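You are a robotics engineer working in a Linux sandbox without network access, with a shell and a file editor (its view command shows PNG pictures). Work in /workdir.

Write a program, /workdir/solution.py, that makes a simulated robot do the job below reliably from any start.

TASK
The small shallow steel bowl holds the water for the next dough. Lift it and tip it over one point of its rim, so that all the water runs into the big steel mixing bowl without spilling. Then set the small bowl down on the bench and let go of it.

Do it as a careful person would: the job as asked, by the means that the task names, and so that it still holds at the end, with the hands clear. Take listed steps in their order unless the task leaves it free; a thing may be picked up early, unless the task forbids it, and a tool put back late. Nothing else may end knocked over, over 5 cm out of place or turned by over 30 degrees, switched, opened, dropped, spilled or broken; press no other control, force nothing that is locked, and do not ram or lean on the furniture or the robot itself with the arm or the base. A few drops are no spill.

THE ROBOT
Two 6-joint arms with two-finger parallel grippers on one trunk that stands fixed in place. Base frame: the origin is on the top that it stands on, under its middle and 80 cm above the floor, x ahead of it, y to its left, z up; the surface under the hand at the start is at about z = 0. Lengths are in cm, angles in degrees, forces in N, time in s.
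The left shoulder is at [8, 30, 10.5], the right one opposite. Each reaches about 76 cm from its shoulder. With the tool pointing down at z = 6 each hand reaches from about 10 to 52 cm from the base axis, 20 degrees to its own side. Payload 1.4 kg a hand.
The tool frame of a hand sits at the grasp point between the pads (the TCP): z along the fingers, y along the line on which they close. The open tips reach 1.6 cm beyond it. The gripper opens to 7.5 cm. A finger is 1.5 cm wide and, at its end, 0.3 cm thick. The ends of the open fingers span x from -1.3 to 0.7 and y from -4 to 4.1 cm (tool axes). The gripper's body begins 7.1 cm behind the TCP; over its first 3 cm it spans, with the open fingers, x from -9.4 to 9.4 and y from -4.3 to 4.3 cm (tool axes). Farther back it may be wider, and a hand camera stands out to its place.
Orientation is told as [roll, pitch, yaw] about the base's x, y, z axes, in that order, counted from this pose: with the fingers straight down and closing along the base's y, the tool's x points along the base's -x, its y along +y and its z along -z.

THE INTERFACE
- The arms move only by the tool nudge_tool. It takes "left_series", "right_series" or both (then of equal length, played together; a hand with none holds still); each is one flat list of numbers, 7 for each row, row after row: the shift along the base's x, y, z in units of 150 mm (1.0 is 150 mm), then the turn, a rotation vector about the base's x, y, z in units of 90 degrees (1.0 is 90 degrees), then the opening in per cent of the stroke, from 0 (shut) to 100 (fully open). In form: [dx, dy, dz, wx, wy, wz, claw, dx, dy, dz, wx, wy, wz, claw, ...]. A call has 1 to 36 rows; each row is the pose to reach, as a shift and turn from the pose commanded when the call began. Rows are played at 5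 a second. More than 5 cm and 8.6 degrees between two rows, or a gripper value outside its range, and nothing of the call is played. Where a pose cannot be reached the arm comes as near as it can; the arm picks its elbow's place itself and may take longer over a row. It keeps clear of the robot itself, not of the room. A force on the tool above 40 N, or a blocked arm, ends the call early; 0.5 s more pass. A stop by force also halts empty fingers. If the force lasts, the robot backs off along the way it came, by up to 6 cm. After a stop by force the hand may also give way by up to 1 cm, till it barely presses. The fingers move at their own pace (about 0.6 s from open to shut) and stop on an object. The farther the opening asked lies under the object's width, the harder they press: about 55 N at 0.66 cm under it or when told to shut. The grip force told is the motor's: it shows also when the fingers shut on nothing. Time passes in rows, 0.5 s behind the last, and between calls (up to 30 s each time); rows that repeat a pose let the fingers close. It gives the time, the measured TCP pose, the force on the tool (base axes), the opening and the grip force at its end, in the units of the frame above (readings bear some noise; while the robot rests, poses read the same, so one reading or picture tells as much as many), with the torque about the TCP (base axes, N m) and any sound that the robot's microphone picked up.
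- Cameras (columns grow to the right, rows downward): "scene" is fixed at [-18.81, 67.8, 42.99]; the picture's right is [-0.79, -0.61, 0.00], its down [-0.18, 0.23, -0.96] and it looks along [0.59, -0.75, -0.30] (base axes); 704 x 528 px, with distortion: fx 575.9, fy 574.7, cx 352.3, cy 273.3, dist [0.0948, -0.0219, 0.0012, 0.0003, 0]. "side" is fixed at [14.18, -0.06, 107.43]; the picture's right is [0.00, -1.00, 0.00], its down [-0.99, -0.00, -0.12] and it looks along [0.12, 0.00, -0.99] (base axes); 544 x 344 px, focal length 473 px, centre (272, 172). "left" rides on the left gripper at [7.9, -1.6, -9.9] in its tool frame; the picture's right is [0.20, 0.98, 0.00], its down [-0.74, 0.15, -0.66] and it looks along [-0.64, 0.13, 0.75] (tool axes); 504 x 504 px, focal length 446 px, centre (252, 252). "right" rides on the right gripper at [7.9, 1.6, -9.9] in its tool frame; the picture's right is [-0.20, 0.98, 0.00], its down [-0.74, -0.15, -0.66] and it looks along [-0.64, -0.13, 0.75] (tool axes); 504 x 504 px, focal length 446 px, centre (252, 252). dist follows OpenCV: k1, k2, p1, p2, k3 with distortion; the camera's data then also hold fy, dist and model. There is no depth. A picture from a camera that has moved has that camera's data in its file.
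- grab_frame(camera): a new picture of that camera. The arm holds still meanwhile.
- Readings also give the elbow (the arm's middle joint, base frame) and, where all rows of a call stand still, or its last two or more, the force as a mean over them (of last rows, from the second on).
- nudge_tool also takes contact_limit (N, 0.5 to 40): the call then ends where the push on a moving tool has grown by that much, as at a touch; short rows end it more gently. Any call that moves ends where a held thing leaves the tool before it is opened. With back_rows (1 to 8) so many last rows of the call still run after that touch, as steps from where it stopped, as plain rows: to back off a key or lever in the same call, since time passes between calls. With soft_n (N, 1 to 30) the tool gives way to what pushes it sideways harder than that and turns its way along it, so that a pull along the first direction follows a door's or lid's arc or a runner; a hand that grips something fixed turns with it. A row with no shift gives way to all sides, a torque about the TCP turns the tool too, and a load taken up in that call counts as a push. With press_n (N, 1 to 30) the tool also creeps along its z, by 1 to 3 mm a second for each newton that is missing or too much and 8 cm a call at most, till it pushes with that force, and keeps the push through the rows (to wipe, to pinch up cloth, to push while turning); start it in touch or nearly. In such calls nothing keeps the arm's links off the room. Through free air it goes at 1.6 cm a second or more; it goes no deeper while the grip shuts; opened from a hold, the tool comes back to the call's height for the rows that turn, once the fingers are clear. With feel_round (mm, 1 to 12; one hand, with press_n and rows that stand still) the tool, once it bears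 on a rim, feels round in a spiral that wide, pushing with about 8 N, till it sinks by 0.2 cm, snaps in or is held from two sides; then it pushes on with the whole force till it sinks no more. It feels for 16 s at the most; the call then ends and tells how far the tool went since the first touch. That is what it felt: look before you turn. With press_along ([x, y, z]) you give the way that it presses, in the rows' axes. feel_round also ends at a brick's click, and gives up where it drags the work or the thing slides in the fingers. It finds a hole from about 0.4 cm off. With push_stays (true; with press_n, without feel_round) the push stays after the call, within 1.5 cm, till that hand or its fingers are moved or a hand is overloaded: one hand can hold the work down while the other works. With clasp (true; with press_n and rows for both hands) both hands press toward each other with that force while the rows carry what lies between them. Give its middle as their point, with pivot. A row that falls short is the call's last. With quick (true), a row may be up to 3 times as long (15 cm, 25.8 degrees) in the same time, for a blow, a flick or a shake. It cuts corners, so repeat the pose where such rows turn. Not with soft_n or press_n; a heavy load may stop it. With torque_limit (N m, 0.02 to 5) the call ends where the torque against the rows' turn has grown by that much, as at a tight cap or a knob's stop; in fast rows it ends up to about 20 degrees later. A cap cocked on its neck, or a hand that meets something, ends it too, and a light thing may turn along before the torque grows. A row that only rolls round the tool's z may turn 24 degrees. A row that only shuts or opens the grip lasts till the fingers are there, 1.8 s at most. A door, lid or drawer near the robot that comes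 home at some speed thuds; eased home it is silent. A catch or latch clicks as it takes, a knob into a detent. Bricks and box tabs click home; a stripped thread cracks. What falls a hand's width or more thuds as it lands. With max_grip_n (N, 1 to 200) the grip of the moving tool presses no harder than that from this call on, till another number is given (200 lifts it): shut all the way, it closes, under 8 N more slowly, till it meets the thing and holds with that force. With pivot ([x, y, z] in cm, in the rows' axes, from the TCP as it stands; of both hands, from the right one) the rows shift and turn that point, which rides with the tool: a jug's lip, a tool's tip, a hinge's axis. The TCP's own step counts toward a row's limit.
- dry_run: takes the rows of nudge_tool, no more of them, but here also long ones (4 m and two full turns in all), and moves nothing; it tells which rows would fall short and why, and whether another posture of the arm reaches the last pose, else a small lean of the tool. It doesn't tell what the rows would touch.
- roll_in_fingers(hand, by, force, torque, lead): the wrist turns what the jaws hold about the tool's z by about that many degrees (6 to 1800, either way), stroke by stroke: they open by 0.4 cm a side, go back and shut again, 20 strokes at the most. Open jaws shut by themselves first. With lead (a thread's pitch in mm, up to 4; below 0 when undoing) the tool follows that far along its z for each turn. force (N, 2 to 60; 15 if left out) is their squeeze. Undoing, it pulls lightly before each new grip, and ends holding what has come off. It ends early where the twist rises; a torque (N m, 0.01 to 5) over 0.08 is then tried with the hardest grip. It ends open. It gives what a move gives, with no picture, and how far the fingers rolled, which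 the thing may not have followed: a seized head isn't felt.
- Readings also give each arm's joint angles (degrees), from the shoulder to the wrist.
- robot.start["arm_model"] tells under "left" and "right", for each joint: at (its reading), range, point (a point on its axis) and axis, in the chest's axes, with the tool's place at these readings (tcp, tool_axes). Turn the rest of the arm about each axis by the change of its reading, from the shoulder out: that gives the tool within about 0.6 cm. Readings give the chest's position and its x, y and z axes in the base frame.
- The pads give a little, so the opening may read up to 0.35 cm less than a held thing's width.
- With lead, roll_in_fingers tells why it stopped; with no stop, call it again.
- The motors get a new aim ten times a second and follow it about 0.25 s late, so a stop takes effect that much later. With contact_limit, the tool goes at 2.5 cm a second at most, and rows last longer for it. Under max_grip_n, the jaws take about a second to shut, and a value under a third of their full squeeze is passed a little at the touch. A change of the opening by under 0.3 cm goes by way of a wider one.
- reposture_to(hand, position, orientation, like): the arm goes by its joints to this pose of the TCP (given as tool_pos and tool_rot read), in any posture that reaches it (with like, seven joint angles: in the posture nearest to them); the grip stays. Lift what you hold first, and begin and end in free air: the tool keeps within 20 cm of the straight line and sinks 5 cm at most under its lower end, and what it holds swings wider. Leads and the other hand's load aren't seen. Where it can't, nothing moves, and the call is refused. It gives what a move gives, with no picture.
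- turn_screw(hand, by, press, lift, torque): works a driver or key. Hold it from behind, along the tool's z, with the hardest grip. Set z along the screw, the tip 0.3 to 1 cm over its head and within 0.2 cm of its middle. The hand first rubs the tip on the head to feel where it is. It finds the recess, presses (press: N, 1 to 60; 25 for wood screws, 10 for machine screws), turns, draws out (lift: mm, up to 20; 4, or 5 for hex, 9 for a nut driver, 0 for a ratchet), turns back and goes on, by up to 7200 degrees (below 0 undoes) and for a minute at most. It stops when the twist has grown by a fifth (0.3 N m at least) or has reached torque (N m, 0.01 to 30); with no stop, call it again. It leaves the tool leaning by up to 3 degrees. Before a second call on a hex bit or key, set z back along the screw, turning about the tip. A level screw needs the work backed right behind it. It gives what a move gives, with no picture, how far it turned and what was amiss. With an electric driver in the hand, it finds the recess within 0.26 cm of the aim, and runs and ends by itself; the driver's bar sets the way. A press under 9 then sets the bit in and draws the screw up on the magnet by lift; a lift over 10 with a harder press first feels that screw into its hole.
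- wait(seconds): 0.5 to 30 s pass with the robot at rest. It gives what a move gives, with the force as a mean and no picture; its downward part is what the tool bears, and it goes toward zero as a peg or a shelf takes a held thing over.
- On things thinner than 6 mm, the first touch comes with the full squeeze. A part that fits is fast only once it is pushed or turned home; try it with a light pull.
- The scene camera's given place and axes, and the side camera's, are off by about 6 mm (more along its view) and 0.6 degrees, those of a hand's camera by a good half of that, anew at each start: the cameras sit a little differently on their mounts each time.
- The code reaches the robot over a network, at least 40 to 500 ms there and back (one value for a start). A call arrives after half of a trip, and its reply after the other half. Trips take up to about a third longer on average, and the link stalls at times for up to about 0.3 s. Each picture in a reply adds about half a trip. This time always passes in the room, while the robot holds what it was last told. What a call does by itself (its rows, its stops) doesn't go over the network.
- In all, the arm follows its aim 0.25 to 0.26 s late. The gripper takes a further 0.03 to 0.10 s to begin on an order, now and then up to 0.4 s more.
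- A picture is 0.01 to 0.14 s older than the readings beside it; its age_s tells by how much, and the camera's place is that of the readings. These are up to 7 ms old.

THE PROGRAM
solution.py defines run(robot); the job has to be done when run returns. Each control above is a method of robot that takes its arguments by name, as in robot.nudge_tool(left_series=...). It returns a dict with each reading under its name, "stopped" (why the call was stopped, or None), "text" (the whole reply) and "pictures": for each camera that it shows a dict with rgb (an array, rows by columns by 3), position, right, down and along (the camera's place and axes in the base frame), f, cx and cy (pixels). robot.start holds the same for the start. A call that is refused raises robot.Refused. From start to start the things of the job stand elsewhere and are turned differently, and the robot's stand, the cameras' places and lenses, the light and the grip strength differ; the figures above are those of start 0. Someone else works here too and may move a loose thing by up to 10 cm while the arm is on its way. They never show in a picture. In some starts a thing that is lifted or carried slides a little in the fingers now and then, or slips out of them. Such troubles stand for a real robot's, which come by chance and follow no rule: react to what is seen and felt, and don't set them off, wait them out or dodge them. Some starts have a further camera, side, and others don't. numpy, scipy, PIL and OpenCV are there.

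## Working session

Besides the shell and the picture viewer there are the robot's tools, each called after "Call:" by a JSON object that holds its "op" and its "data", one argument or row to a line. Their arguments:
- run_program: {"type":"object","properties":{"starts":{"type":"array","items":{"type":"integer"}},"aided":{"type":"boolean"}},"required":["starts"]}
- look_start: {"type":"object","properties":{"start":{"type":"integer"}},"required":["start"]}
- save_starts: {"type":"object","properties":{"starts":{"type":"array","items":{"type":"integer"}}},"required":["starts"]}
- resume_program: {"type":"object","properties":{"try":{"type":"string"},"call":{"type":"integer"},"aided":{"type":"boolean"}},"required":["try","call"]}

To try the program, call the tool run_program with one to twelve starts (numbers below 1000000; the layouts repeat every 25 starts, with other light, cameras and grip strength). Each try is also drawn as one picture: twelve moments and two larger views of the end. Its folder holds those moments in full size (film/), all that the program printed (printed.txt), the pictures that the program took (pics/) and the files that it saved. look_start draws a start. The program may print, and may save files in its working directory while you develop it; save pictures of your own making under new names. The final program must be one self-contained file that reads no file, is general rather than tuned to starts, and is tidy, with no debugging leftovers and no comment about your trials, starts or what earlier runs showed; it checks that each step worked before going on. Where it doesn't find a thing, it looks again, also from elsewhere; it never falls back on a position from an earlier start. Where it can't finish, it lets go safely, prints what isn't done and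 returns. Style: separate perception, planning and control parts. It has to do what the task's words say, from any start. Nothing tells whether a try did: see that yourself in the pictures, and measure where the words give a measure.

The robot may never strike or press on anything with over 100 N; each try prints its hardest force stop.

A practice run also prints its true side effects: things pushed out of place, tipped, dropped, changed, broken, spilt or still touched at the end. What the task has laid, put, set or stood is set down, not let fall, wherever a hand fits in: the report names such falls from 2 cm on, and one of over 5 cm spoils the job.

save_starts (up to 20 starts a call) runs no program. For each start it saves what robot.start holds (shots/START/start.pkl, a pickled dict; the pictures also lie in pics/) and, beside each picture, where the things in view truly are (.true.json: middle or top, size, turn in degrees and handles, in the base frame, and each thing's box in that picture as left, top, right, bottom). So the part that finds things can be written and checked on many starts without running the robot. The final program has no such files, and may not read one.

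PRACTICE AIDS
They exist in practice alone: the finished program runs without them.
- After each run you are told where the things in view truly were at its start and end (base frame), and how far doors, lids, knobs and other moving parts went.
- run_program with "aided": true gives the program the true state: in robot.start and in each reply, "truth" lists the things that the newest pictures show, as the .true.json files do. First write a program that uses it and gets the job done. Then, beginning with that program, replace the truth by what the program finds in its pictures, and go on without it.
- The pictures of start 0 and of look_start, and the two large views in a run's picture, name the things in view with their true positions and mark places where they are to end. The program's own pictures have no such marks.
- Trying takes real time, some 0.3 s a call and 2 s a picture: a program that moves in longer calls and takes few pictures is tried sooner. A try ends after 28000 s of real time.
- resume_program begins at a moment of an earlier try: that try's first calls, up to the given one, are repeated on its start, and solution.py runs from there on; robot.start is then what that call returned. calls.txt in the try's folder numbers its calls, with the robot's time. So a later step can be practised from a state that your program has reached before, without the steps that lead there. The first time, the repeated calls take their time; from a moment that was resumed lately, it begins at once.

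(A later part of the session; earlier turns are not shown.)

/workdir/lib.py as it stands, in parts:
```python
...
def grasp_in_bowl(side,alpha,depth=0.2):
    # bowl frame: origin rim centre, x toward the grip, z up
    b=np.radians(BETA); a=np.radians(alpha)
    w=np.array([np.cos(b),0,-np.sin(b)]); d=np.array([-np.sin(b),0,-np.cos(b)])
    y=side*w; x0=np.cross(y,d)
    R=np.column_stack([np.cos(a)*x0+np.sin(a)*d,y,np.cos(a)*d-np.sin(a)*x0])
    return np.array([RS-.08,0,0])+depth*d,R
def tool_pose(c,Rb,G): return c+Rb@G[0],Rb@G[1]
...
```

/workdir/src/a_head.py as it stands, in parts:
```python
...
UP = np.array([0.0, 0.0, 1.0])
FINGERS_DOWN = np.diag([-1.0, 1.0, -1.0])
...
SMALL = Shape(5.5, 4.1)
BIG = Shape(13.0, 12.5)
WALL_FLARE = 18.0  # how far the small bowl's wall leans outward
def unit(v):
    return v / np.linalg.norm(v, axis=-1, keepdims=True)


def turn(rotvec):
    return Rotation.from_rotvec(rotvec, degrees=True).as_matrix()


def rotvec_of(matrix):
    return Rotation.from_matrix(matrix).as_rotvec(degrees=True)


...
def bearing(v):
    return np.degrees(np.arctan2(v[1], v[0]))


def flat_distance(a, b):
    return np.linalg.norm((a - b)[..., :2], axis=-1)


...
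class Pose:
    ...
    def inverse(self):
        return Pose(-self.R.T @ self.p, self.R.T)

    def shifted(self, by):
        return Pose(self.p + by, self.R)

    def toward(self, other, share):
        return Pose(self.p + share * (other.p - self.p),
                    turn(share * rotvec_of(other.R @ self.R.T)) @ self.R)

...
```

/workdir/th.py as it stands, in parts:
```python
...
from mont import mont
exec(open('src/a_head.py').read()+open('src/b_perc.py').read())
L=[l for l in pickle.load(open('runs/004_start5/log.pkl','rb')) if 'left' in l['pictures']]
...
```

View /workdir/v/a.png

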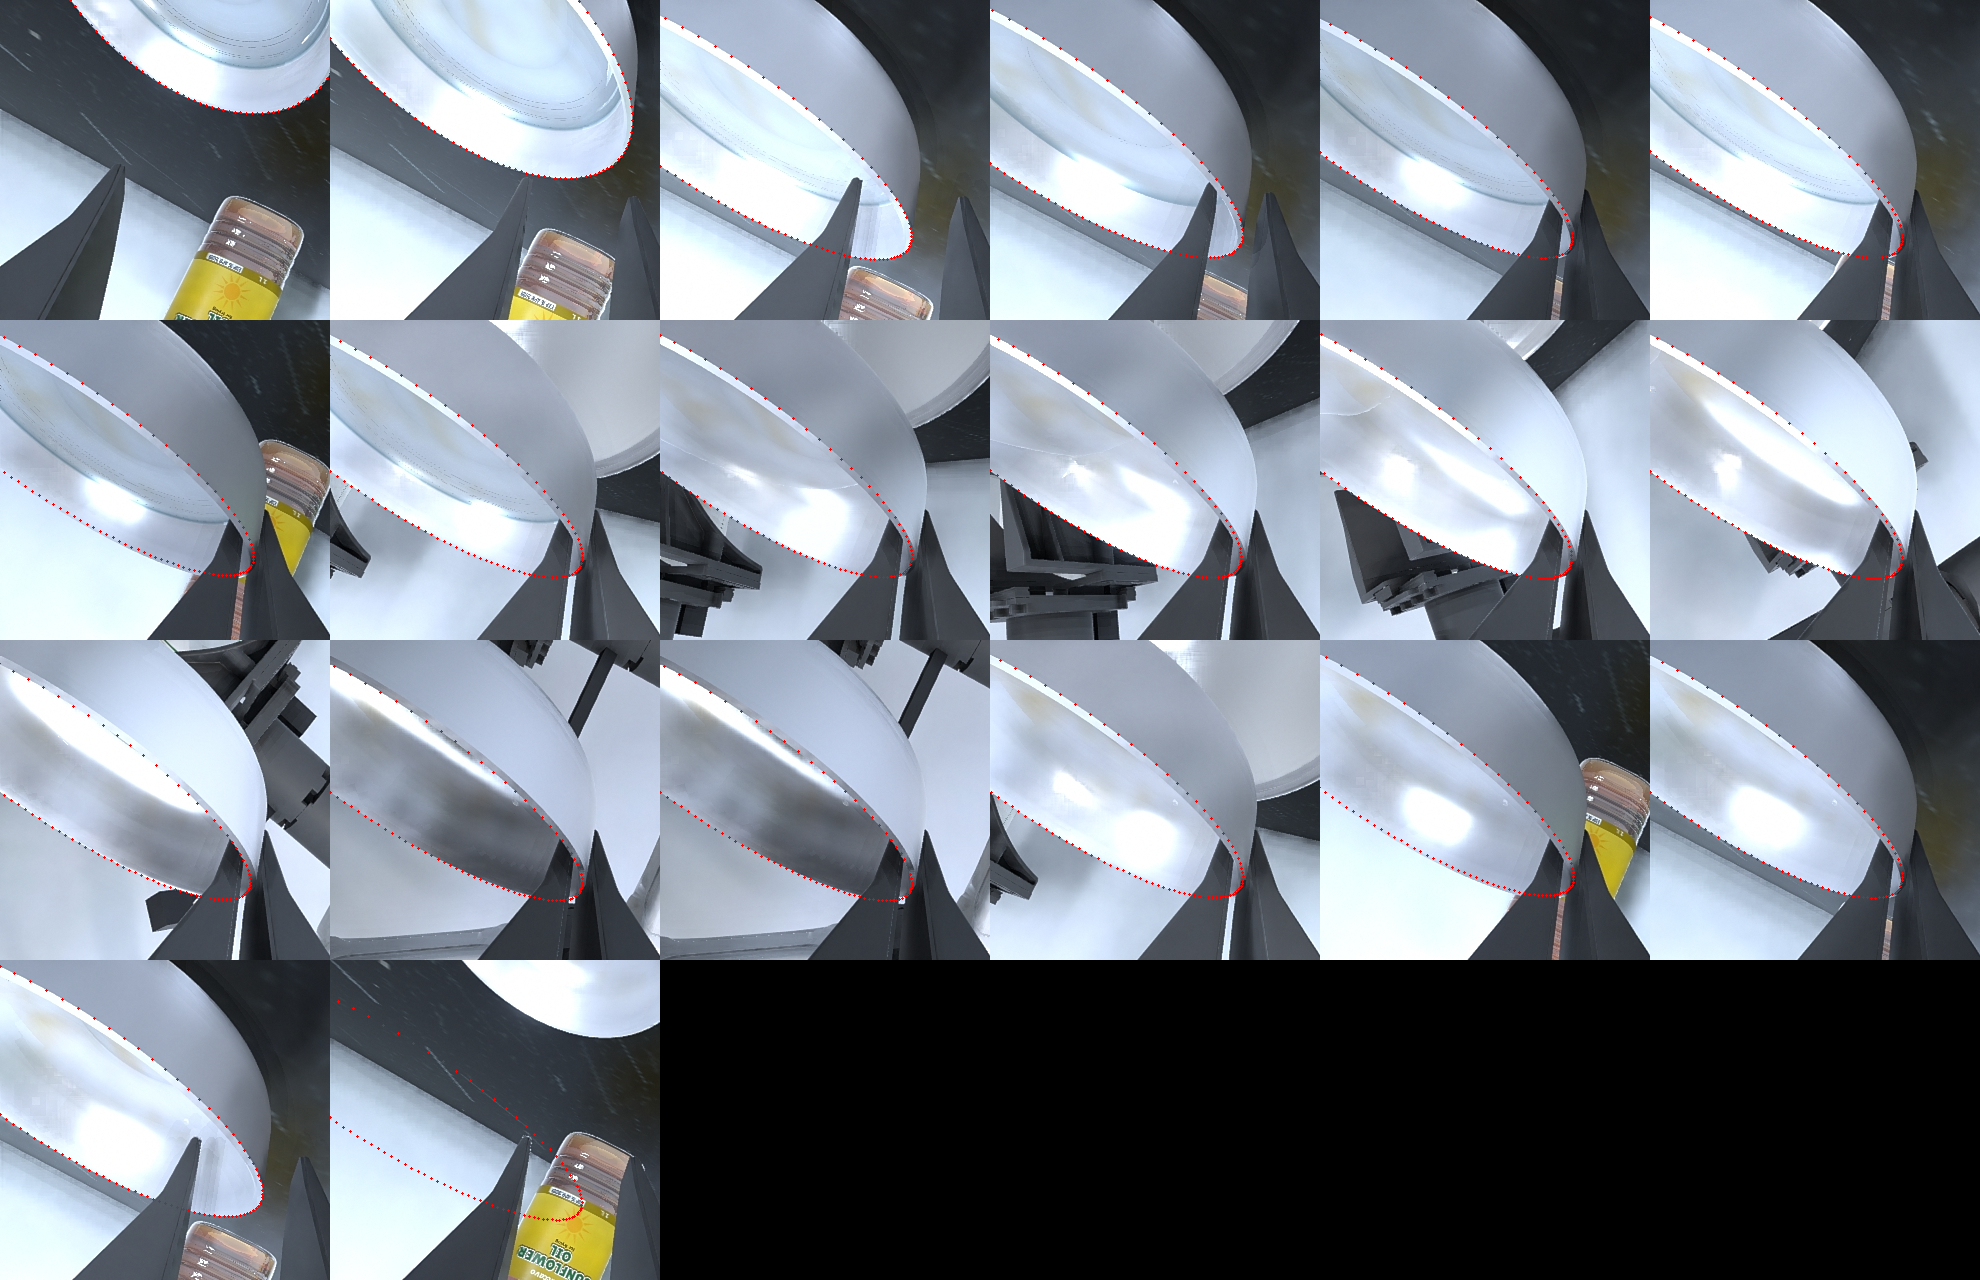

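```bash
cd /workdir/src; cat > c_plan.py <<'E'
# ------------------------------------------------------------------------------------------------
# Planning: poses are built round the small bowl and rated by joint range and clearance
# ------------------------------------------------------------------------------------------------

GRIP_DEPTH = 0.25  # of the TCP under the rim
HOVER = 3.5  # of the TCP over its gripping place, for the last look
CARRY_HEIGHT = BIG.height + SMALL.height + 2.5  # of the small bowl's rim
POUR_HEIGHT = BIG.height + 2.0  # of the lip, once the bowl is steep
FULL_TILT = 100.0

# Balls that cover the hand (x, y, z in the tool frame, and radius): camera, its stalk, the roots
# of the fingers, and the motors.
HAND_BALLS = np.array([
    (8.7, -1.6, -10.7, 2.0), (4.0, -0.8, -11.5, 1.0),
    (0.0, 4.0, -7.5, 1.5), (0.0, -4.0, -7.5, 1.5), (-8.0, 3.5, -7.5, 1.5), (-8.0, -3.5, -7.5, 1.5),
    (-4.4, 0.0, -11.0, 4.0), (-4.4, 0.0, -17.0, 3.5), (-9.0, 0.0, -20.0, 4.0)])
LINK_RADIUS = 4.5
MAST = (np.zeros(3), 40.0 * UP)
DEGREES_PER_CM = 6.0  # a cm of clearance counts as much as this much spare joint range


class Kinematics:
    """One arm's joints, from the model that the robot gives. Works on many poses at once."""

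    def __init__(self, start, hand):
        model = start["arm_model"][hand]
        used = np.linalg.norm(model["axis"], axis=1) > 0.5
        chest = Pose(np.array(start["chest position"]), np.array(start["chest axes"]).T)
        self.axes = unit(np.array(model["axis"])[used]) @ chest.R.T
        self.points = np.array(model["point"])[used] @ chest.R.T + chest.p
        self.rest = np.array(model["at"])[used]
        self.low, self.high = np.array(model["range"])[used].T
        self.tool = tool_pose(start, hand)
        self.base = self.points[0] * [1, 1, 0]

    def forward(self, joints):
        """The tool's positions and axes, and each joint's point and axis."""
        R, p = np.tile(np.eye(3), (len(joints), 1, 1)), np.zeros((len(joints), 3))
        points, axes = [], []
        for axis, point, angle in zip(self.axes, self.points, (joints - self.rest).T):
            points.append(R @ point + p)
            axes.append(R @ axis)
            R = R @ turn(np.outer(angle, axis))
            p = points[-1] - R @ point
        return R @ self.tool.p + p, R @ self.tool.R, np.stack(points, 1), np.stack(axes, 1)

    def solve(self, poses):
        """Joint angles for the poses, and the range left to the nearest stop (< 0: out of reach)."""
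        goal_p, goal_R = np.array([x.p for x in poses]), np.array([x.R for x in poses])
        swing = bearing(goal_p - self.base) - bearing(self.tool.p - self.base)
        joints = np.tile(self.rest, (len(poses), 1))
        joints[:, 0] += swing * self.axes[0, 2]
        joints[:, 1:4] = 0.0, 110.0, 30.0
        for _ in range(25):
            p, R, points, axes = self.forward(joints)
            miss = np.hstack([goal_p - p, 20 * np.radians(rotvec_of(goal_R @ R.transpose(0, 2, 1)))])
            slopes = np.concatenate([np.cross(axes, p[:, None] - points), 20 * axes], axis=2)
            step = np.degrees(np.linalg.solve(slopes @ slopes.transpose(0, 2, 1) + np.eye(6),
                                              slopes @ miss[..., None])[..., 0])
            step /= np.maximum(1, np.abs(step).max(axis=1, keepdims=True) / 25)
            joints = np.clip(joints + step, self.low, self.high)
        spare = np.minimum(joints - self.low, self.high - joints).min(axis=1)
        miss = np.linalg.norm(miss, axis=1)
        return joints, np.where(miss < 0.1, spare, -5 - miss)


def segment_distance(points, a, b):
    share = np.clip(((points - a) * (b - a)).sum(-1) / ((b - a) ** 2).sum(-1), 0, 1)
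    return np.linalg.norm(points - a - share[..., None] * (b - a), axis=-1)


def level_frame(centre, heading):
    """The frame of a level small bowl: at its rim's centre, x toward the fingers."""
    return Pose(np.asarray(centre, float), turn(heading * UP))


def pinch(lean):
    """The tool in the small bowl's frame: its pads on the wall, its wrist leaning along the rim."""
    flare = turn([0, WALL_FLARE, 0])
    along_wall = flare @ turn(-90 * UP) @ FINGERS_DOWN @ turn([0, lean, 0]).T
    return Pose(np.array([SMALL.radius - 0.1, 0, 0]) - GRIP_DEPTH * flare[:, 2], along_wall)


E
cd ..; cat > t5.py <<'E'
import pickle
exec(open('src/a_head.py').read().replace('np.arctan2(v[1], v[0])','np.arctan2(v[..., 1], v[..., 0])')+open('src/b_perc.py').read()+open('src/c_plan.py').read())
import lib
print(pinch(35),lib.grasp_in_bowl(1,35))
E
python3 t5.py
```

```text
Pose(p=array([ 5.32274575,  0.        , -0.23776413]), R=array([[-1.77244866e-01,  9.51056516e-01, -2.53131903e-01],
       [ 8.19152044e-01,  2.22044605e-16, -5.73576436e-01],
       [-5.45503607e-01, -3.09016994e-01, -7.79059890e-01]])) (array([ 5.3581966,  0.       , -0.1902113]), array([[-0.17724487,  0.95105652, -0.2531319 ],
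       [ 0.81915204,  0.        , -0.57357644],
       [-0.54550361, -0.30901699, -0.77905989]]))
```

```bash
cd /workdir/src; sed -i 's/np.arctan2(v\[1\], v\[0\])/np.arctan2(v[..., 1], v[..., 0])/' a_head.py
cat >> a_head.py <<'E'
def tool_pose(reply, hand):
    angles = Rotation.from_euler("xyz", reply[hand + "_tool_rot"], degrees=True)
    return Pose(np.array(reply[hand + "_tool_pos"], float), angles.as_matrix() @ FINGERS_DOWN)


E
cat >> c_plan.py <<'E'
def looking_pose(centre, heading):
    """A tool pose from which the hand's camera sees the small bowl from above."""
    return level_frame(centre + 8.0 * UP, heading) @ pinch(15.0).shifted([-2.0, 1.0, 0.0])


@dataclass(frozen=True)
class Pour:
    """Tipping about one point of the rim, the lip, while the bowl swivels to spare the wrist."""
    spot: np.ndarray
    heading: float
    swivel: float
    lip_side: float

    def bowl(self, tilt):
        lip = self.spot + UP * np.interp(tilt, [0, 70], [CARRY_HEIGHT, POUR_HEIGHT])
        heading = self.heading + self.lip_side + self.swivel * tilt / FULL_TILT
        tipped = Pose(lip, turn(heading * UP) @ turn([0, -tilt, 0]))
        return tipped @ Pose(np.array([SMALL.radius, 0, 0]), turn(-self.lip_side * UP))


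class Planner:
    def __init__(self, kinematics):
        self.arm = kinematics

    def room(self, poses, big):
        """For each tool pose, the least of its spare joint range and its clearances, in degrees."""
        joints, spare = self.arm.solve(poses)
        p, R, points, _ = self.arm.forward(joints)
        hand = p[:, None] + HAND_BALLS[:, :3] @ R.transpose(0, 2, 1)
        shoulder, elbow, wrist = (points[:, i:i + 1] for i in (1, 2, 3))
        own = np.minimum(segment_distance(hand, shoulder, elbow),
                         segment_distance(hand, self.arm.base, shoulder) - 1.0)
        own = own - HAND_BALLS[:, 3] - LINK_RADIUS
        balls = np.hstack([hand, elbow + np.linspace(0, 1, 5)[:, None] * (wrist - elbow)])
        radii = np.r_[HAND_BALLS[:, 3], [LINK_RADIUS] * 5]
        outside = flat_distance(balls, big) - BIG.radius
        above = np.maximum(balls[..., 2] - BIG.height, 0)
        bowl = np.hypot(np.where(above > 0, outside, np.maximum(outside, 0)), above)
        others = np.minimum.reduce([bowl, balls[..., 2] + 2.0,
                                    segment_distance(balls, *MAST) - LINK_RADIUS]) - radii
        clearance = np.minimum(own.min(axis=1) + 1.5, others.min(axis=1))
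        return np.minimum(spare, DEGREES_PER_CM * clearance)

    def picks(self, small, big, lean):
        """Ways to take the small bowl as (rating, room, heading), the best first.

        A wrist that leans toward the arm's base is preferred: it stays off the bench's margins.
        """
        toward_base = bearing(self.arm.base - small)
        headings = toward_base + np.arange(-180, 60, 7.5)
        poses = []
        for heading in headings:
            grasp = level_frame(small, heading) @ pinch(lean)
            poses += [grasp, grasp.shifted((CARRY_HEIGHT - SMALL.height) * UP),
                      looking_pose(small, heading)]
        room = self.room(poses, big).reshape(len(headings), -1).min(axis=1)
        wrists = np.array([x.p + x.R @ HAND_BALLS[-2, :3] for x in poses[::3]])
        stray = segment_distance(wrists * [1, 1, 0], self.arm.base, small * [1, 1, 0])
        return sorted(zip(np.minimum(room, 20) - 0.5 * stray, room, headings), reverse=True)

    def pours(self, big, hold):
        """Ways to pour as (rating, room, Pour), the best first.

        The lip lies a little past the mixing bowl's middle, as water also drips from the foot.
        """
        away = unit((big - self.arm.base) * [1, 1, 0])
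        options, costs = [], []
        for short in (0.0, 2.0, 4.0):
            for heading in bearing(away) + np.arange(75, 166, 15):
                for swivel in (-30.0, -60.0, -90.0):
                    for lip_side in (0.0, -20.0):
                        outflow = -turn((heading + lip_side + swivel / 3) * UP)[:, 0]
                        spot = big * [1, 1, 0] + 1.5 * outflow - short * away
                        options.append(Pour(spot, heading, swivel, lip_side))
                        costs.append(2.5 * short + abs(swivel) / 30)
        tilts = (0, 20, 45, 72, FULL_TILT)
        room = self.room([x.bowl(t) @ hold for x in options for t in tilts], big)
        room = room.reshape(len(options), -1).min(axis=1)
        return sorted(zip(np.minimum(room, 25) - costs, room, options), key=lambda x: -x[0])

    def swing(self, start, goal):
        """A path between two poses that bends round the arm's base, as a function of its share."""
        base = Pose(self.arm.base, np.eye(3))
        angle = (bearing(goal.p - base.p) - bearing(start.p - base.p) + 180) % 360 - 180

        def about_base(degrees):
            return Pose(base.p, turn(degrees * UP)) @ base.inverse()

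        unswung = about_base(-angle) @ goal
        return lambda share: about_base(share * angle) @ start.toward(unswung, share)


E
cd ..; cat > t6.py <<'E'
import pickle,os,glob,json,time,sys
exec(open('src/a_head.py').read()+open('src/b_perc.py').read()+open('src/c_plan.py').read())
def clutter(P,poses,th):
    j,_=P.arm.solve(poses); p,R,_,_=P.arm.forward(j); H=(p[:,None]+HAND_BALLS[:,:3]@R.transpose(0,2,1)); r=HAND_BALLS[:,3]
    o=np.array(th['sunflower oil bottle']['centre']); b=o+[-18,27,-1.7]; t=o+[-40,20,-13.7]
    d1=segment_distance(H,o*[1,1,0],o*[1,1,0]+24*UP)-4-r
    d2=np.linalg.norm(np.maximum(np.abs(H-b)-[13.7,10.9,12],0),axis=-1)-r
    d3=np.linalg.norm(H-t-[0,0,2],axis=-1)-3.7-r
    return np.round([d1.min(),d2.min(),d3.min()],1)
for s in range(25):
    if s==16: continue
    d=pickle.load(open(f'shots/{s}/start.pkl','rb')); th={}
    for f in glob.glob(f'shots/{s}/pics/*.true.json'):
        for t in json.load(open(f))['things']: th[t['name']]=t
    big=np.r_[th['steel mixing bowl']['centre'][:2],12.5]; sm=np.r_[th['small steel bowl']['centre'][:2],4.1]
    P=Planner(Kinematics(d,'left')); t0=time.time()
    a=P.picks(sm,big,35)[0]; b=P.pours(big,pinch(35))[0]; t1=time.time()
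    g=level_frame(sm,a[2])@pinch(35); look=looking_pose(sm,a[2]); S=np.linspace(0,1,12)
    p1=[P.swing(tool_pose(d,'left'),look)(x) for x in S]; up=g.shifted(15*UP); p2=[P.swing(up,b[2].bowl(0)@pinch(35))(x) for x in S]
    print(s,'r %.0f'%flat_distance(sm,P.arm.base),'pick room %.0f head %.0f'%(a[1],a[2]-bearing(P.arm.base-sm)),'| r %.0f pour room %.0f off %.1f head %.0f sw %.0f lip %.0f'%(flat_distance(big,P.arm.base),b[1],flat_distance(b[2].spot,big),b[2].heading-bearing(big-P.arm.base),b[2].swivel,b[2].lip_side),'| paths %.0f %.0f'%(P.room(p1,big).min(),P.room(p2,big).min()),clutter(P,p1[1:],th),clutter(P,[g]+p2,th),'%.1fs'%(t1-t0))
E
python3 t6.py
```

```text
0 r 20 pick room 13 head -38 | r 48 pour room 31 off 1.5 head 120 sw -30 lip -20 | paths 6 20 [ 7.9 15.8 22.6] [19.5 16.3 17.9] 0.2s
1 r 32 pick room 29 head -30 | r 33 pour room 24 off 1.5 head 90 sw -90 lip 0 | paths 8 29 [10.6 18.  26.6] [20.2 19.3 23.4] 0.2s
2 r 18 pick room 9 head -105 | r 52 pour room 30 off 1.5 head 105 sw -60 lip -20 | paths 5 9 [ 7.1 12.  20.7] [20.1 13.1 13.3] 0.2s
3 r 25 pick room 18 head -30 | r 43 pour room 26 off 1.5 head 90 sw -60 lip -20 | paths 5 23 [ 7.6 11.3 19.9] [17.6 13.4 15.7] 0.2s
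4 r 29 pick room 24 head -30 | r 52 pour room 30 off 1.5 head 105 sw -60 lip -20 | paths 9 29 [ 6.3  9.7 21. ] [15.4 10.3 15.7] 0.2s
5 r 29 pick room 23 head -30 | r 42 pour room 25 off 1.5 head 90 sw -60 lip -20 | paths 6 29 [ 8.4 16.5 24.8] [18.5 17.4 21. ] 0.1s
6 r 23 pick room 17 head -30 | r 39 pour room 25 off 1.5 head 90 sw -90 lip 0 | paths 8 20 [ 7.6 16.7 24.5] [23.5 18.1 20.2] 0.2s
7 r 16 pick room 5 head -105 | r 42 pour room 24 off 1.5 head 90 sw -60 lip -20 | paths 9 5 [ 7.3 15.4 21.2] [18.3 10.2 14.8] 0.2s
8 r 26 pick room 19 head -30 | r 42 pour room 24 off 1.5 head 90 sw -30 lip -20 | paths 5 25 [ 7.4 14.  22.3] [15.9 14.9 18. ] 0.2s
9 r 18 pick room 9 head -105 | r 41 pour room 27 off 1.5 head 90 sw -60 lip 0 | paths 7 9 [10.7 13.8 20.4] [14.7 12.3 14.6] 0.2s
10 r 16 pick room 4 head -105 | r 37 pour room 25 off 1.5 head 90 sw -90 lip 0 | paths 5 4 [10.7 14.6 20.9] [18.9 13.3 15.3] 0.1s
11 r 20 pick room 10 head -38 | r 49 pour room 31 off 1.5 head 120 sw -30 lip -20 | paths 6 19 [ 7.9  9.3 17.6] [16.1 12.1 13.7] 0.1s
12 r 32 pick room 29 head -30 | r 36 pour room 25 off 1.5 head 90 sw -90 lip 0 | paths 5 30 [10.6 17.2 25.9] [20.4 18.6 22.6] 0.1s
13 r 31 pick room 26 head -30 | r 42 pour room 25 off 1.5 head 90 sw -30 lip -20 | paths 5 29 [ 6.9 10.  21. ] [14.4 11.  16.3] 0.1s
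14 r 25 pick room 18 head -30 | r 47 pour room 30 off 1.5 head 105 sw -60 lip -20 | paths 5 23 [ 2.6 16.3 25.5] [16.2 16.4 20.8] 0.2s
15 r 27 pick room 21 head -30 | r 49 pour room 30 off 1.5 head 105 sw -60 lip -20 | paths 10 26 [ 7.3 17.1 28.9] [23.9 21.4 24.4] 0.2s
17 r 29 pick room 24 head -30 | r 40 pour room 27 off 1.5 head 90 sw -60 lip 0 | paths 6 29 [11.2 22.5 29.7] [21.6 23.3 26.5] 0.1s
18 r 16 pick room 5 head -105 | r 40 pour room 24 off 1.5 head 90 sw -90 lip 0 | paths 6 5 [11.9 24.  28.5] [23.2 19.  23.3] 0.2s
19 r 21 pick room 16 head -30 | r 36 pour room 27 off 1.5 head 90 sw -60 lip 0 | paths 11 18 [27.7  3.7 15.7] [20.3 17.2 19.9] 0.1s
20 r 21 pick room 15 head -38 | r 41 pour room 26 off 1.5 head 90 sw -60 lip 0 | paths 9 21 [ 9.3 20.9 26.8] [21.7 21.  22.6] 0.1s
21 r 18 pick room 9 head -105 | r 43 pour room 26 off 1.5 head 90 sw -60 lip -20 | paths 5 9 [ 7.1  6.8 15.2] [13.7  1.8  7.7] 0.1s
22 r 29 pick room 23 head -30 | r 39 pour room 28 off 1.5 head 90 sw -60 lip 0 | paths 8 29 [10.7 17.2 24.7] [20.1 18.9 21.8] 0.1s
23 r 32 pick room 28 head -30 | r 38 pour room 25 off 1.5 head 90 sw -90 lip 0 | paths 5 30 [10.3 13.7 22.6] [18.9 15.6 19.4] 0.1s
24 r 22 pick room 16 head -30 | r 43 pour room 27 off 1.5 head 90 sw -30 lip -20 | paths 7 19 [ 2.7 15.2 23.7] [13.8 15.4 19.1] 0.1s
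```

```bash
cd /workdir; cat > t7.py <<'E'
import pickle
exec(open('src/a_head.py').read()+open('src/b_perc.py').read()+open('src/c_plan.py').read())
np.set_printoptions(linewidth=200,suppress=True)
d=pickle.load(open('shots/0/start.pkl','rb')); P=Planner(Kinematics(d,'left'))
def pinch2(lean,side):
    flare = turn([0, WALL_FLARE, 0])
    return Pose(np.array([SMALL.radius - 0.1, 0, 0]) - GRIP_DEPTH * flare[:, 2], flare @ turn(-90*side * UP) @ FINGERS_DOWN @ turn([0, lean, 0]).T)
big=np.array([30,-30,12.5])
for r in (12,16):
  sm=np.array([6+r,30,4.1]); H=np.arange(-180,180,15); print('r',r,'\n',' '*14,''.join('%4d'%h for h in H))
  for side in (1,-1):
    for lean in (15,25,35):
        for dz in (0,8,15):
            poses=[level_frame(sm+dz*UP,180+h)@pinch2(lean,side) for h in H]
            j,sp=P.arm.solve(poses); room=P.room(poses,big)
            k=np.minimum(j-P.arm.low,P.arm.high-j).argmin(1)
            print('%2d %2d dz%2d      '%(side,lean,dz),''.join(('%3d%s'%(x,'c' if x<s else 'bsepyr'[kk])) if x>-1 else '   .' for x,s,kk in zip(room,sp,k)))
E
python3 t7.py
```

```text
r 12 
                -180-165-150-135-120-105 -90 -75 -60 -45 -30 -15   0  15  30  45  60  75  90 105 120 135 150 165
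 1 15 dz 0        16p 18p 20p 22p 25p 12c   .   .   .   .   .   .   .   .   .   .   .   .   .   .   .  4r 12r 14p
 1 15 dz 8          .   .  1p  3p  5p  7p  8p  3c   .   .  1c  2p   .   .   .   .   .   .   .   .   .   .   .   .
 1 15 dz15          .   .   .   .   .   .   .   .   .   .   .   .   .   .   .   .   .   .   .   .   .   .   .   .
 1 25 dz 0        14p 16p 20p 23p 25c  7c   .   .   .   .   .   .   .   .   .   .   .   .   .   .   .   .  4r 11p
 1 25 dz 8          .   .  0p  3p  6p  9p 10p   .   .   .  2c   .   .   .   .   .   .   .   .   .   .   .   .   .
 1 25 dz15          .   .   .   .   .   .   .   .   .   .   .   .   .   .   .   .   .   .   .   .   .   .   .   .
 1 35 dz 0        10p 14p 18p 22p 23c  5c   .   .   .   .   .   .   .   .   .   .   .   .   .   .   .   .   .  4r
 1 35 dz 8          .   .   .  2p  6p  9p  4c   .   .   .  4c   .   .   .   .   .   .   .   .   .   .   .   .   .
 1 35 dz15          .   .   .   .   .   .   .   .   .   .  3p   .   .   .   .   .   .   .   .   .   .   .   .   .
-1 15 dz 0        16p 14p 12r  4r   .   .   .   .   .   .   .   .   .   .   .   .   .   . 12c 26p 25p 22p 20p 18p
-1 15 dz 8          .   .   .   .   .   .   .   .   .   .   .   .   .  2p   .   .  2c  9p  8p  7p  5p  3p  1p   .
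-1 15 dz15          .   .   .   .   .   .   .   .   .   .   .   .   .   .   .   .   .   .   .   .   .   .   .   .
-1 25 dz 0        14p 11p  4r   .   .   .   .   .   .   .   .   .   .   .   .   .   .   .  8c 20c 26p 23p 20p 16p
-1 25 dz 8          .   .   .   .   .   .   .   .   .   .   .   .   .   .   .   .   . 10p 10p  8p  6p  3p  0p   .
-1 25 dz15          .   .   .   .   .   .   .   .   .   .   .   .   .   .   .   .   .   .   .   .   .   .   .   .
-1 35 dz 0        10p  4r   .   .   .   .   .   .   .   .   .   .   .   .   .   .   .   .  6c 15c 23c 22p 18p 14p
-1 35 dz 8          .   .   .   .   .   .   .   .   .   .   .   .   .   .  4c   .   .  1c 10p  9p  6p  2p   .   .
-1 35 dz15          .   .   .   .   .   .   .   .   .   .   .   .   .   .  3p   .   .   .   .   .   .   .   .   .
r 16 
                -180-165-150-135-120-105 -90 -75 -60 -45 -30 -15   0  15  30  45  60  75  90 105 120 135 150 165
 1 15 dz 0        15p 18p 21p 24p 28p 21c  1c   .   .   .   .   .   .   .   .   .   .   .   .   .   .  1r 10r 13p
 1 15 dz 8          .   .  2p  5p  8p 12p 14p 10c  5c 13c 15p 12c  5p   .   .   .   .   .   .   .   .   .   .   .
 1 15 dz15          .   .   .   .   .   .   .  1p  3p  3p  3p  1p   .   .   .   .   .   .   .   .   .   .   .   .
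 1 25 dz 0        13p 17p 21p 26p 31p 14c   .   .   .   .   .   .   .   .   .   .   .   .   .   .   .   .  3r 10p
 1 25 dz 8          .   .  3p  7p 12p 16p 15c  3c  1c 13c 11c  9c   .   .   .   .   .   .   .   .   .   .   .   .
 1 25 dz15          .   .   .   .   .  0p  4p  6p  8p  9p  7p   .   .   .   .   .   .   .   .   .   .   .   .   .
 1 35 dz 0        10p 15p 21p 28p 32c 11c   .   .   .   .   .   .   .   .   .   .   .   .   .   .   .   .   .  5r
 1 35 dz 8          .   .  2p  8p 14p 19p  3c   .   . 13c  6c   .   .   .   .   .   .   .   .   .   .   .   .   .
 1 35 dz15          .   .   .   .   .  4p  8p 12p 14p 14p  7p   .   .   .   .   .   .   .   .   .   .   .   .   .
-1 15 dz 0        15p 13p 10r  1r   .   .   .   .   .   .   .   .   .   .   .   .   .   . 17c 31p 28p 24p 21p 18p
-1 15 dz 8          .   .   .   .   .   .   .   .   .   .   .   .  5p 12c 11c   .  3c 16p 14p 12p  8p  5p  2p   .
-1 15 dz15          .   .   .   .   .   .   .   .   .   .   .   .   .  1p  3p  3p  3p  1p   .   .   .   .   .   .
-1 25 dz 0        13p 10p  3r   .   .   .   .   .   .   .   .   .   .   .   .   .   .   . 11c 33c 31p 26p 21p 17p
-1 25 dz 8          .   .   .   .   .   .   .   .   .   .   .   .   .  9c 11c   .   .  9c 19p 16p 12p  7p  3p   .
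-1 25 dz15          .   .   .   .   .   .   .   .   .   .   .   .   .   .  7p  9p  8p  6p  4p  0p   .   .   .   .
-1 35 dz 0        10p  5r   .   .   .   .   .   .   .   .   .   .   .   .   .   .   .   .  7c 29c 34p 28p 21p 15p
-1 35 dz 8          .   .   .   .   .   .   .   .   .   .   .   .   .   .  6c   .   .   . 12c 19p 14p  8p  2p   .
-1 35 dz15          .   .   .   .   .   .   .   .   .   .   .   .   .   .  7p 14p 14p 12p  8p  4p   .   .   .   .
```

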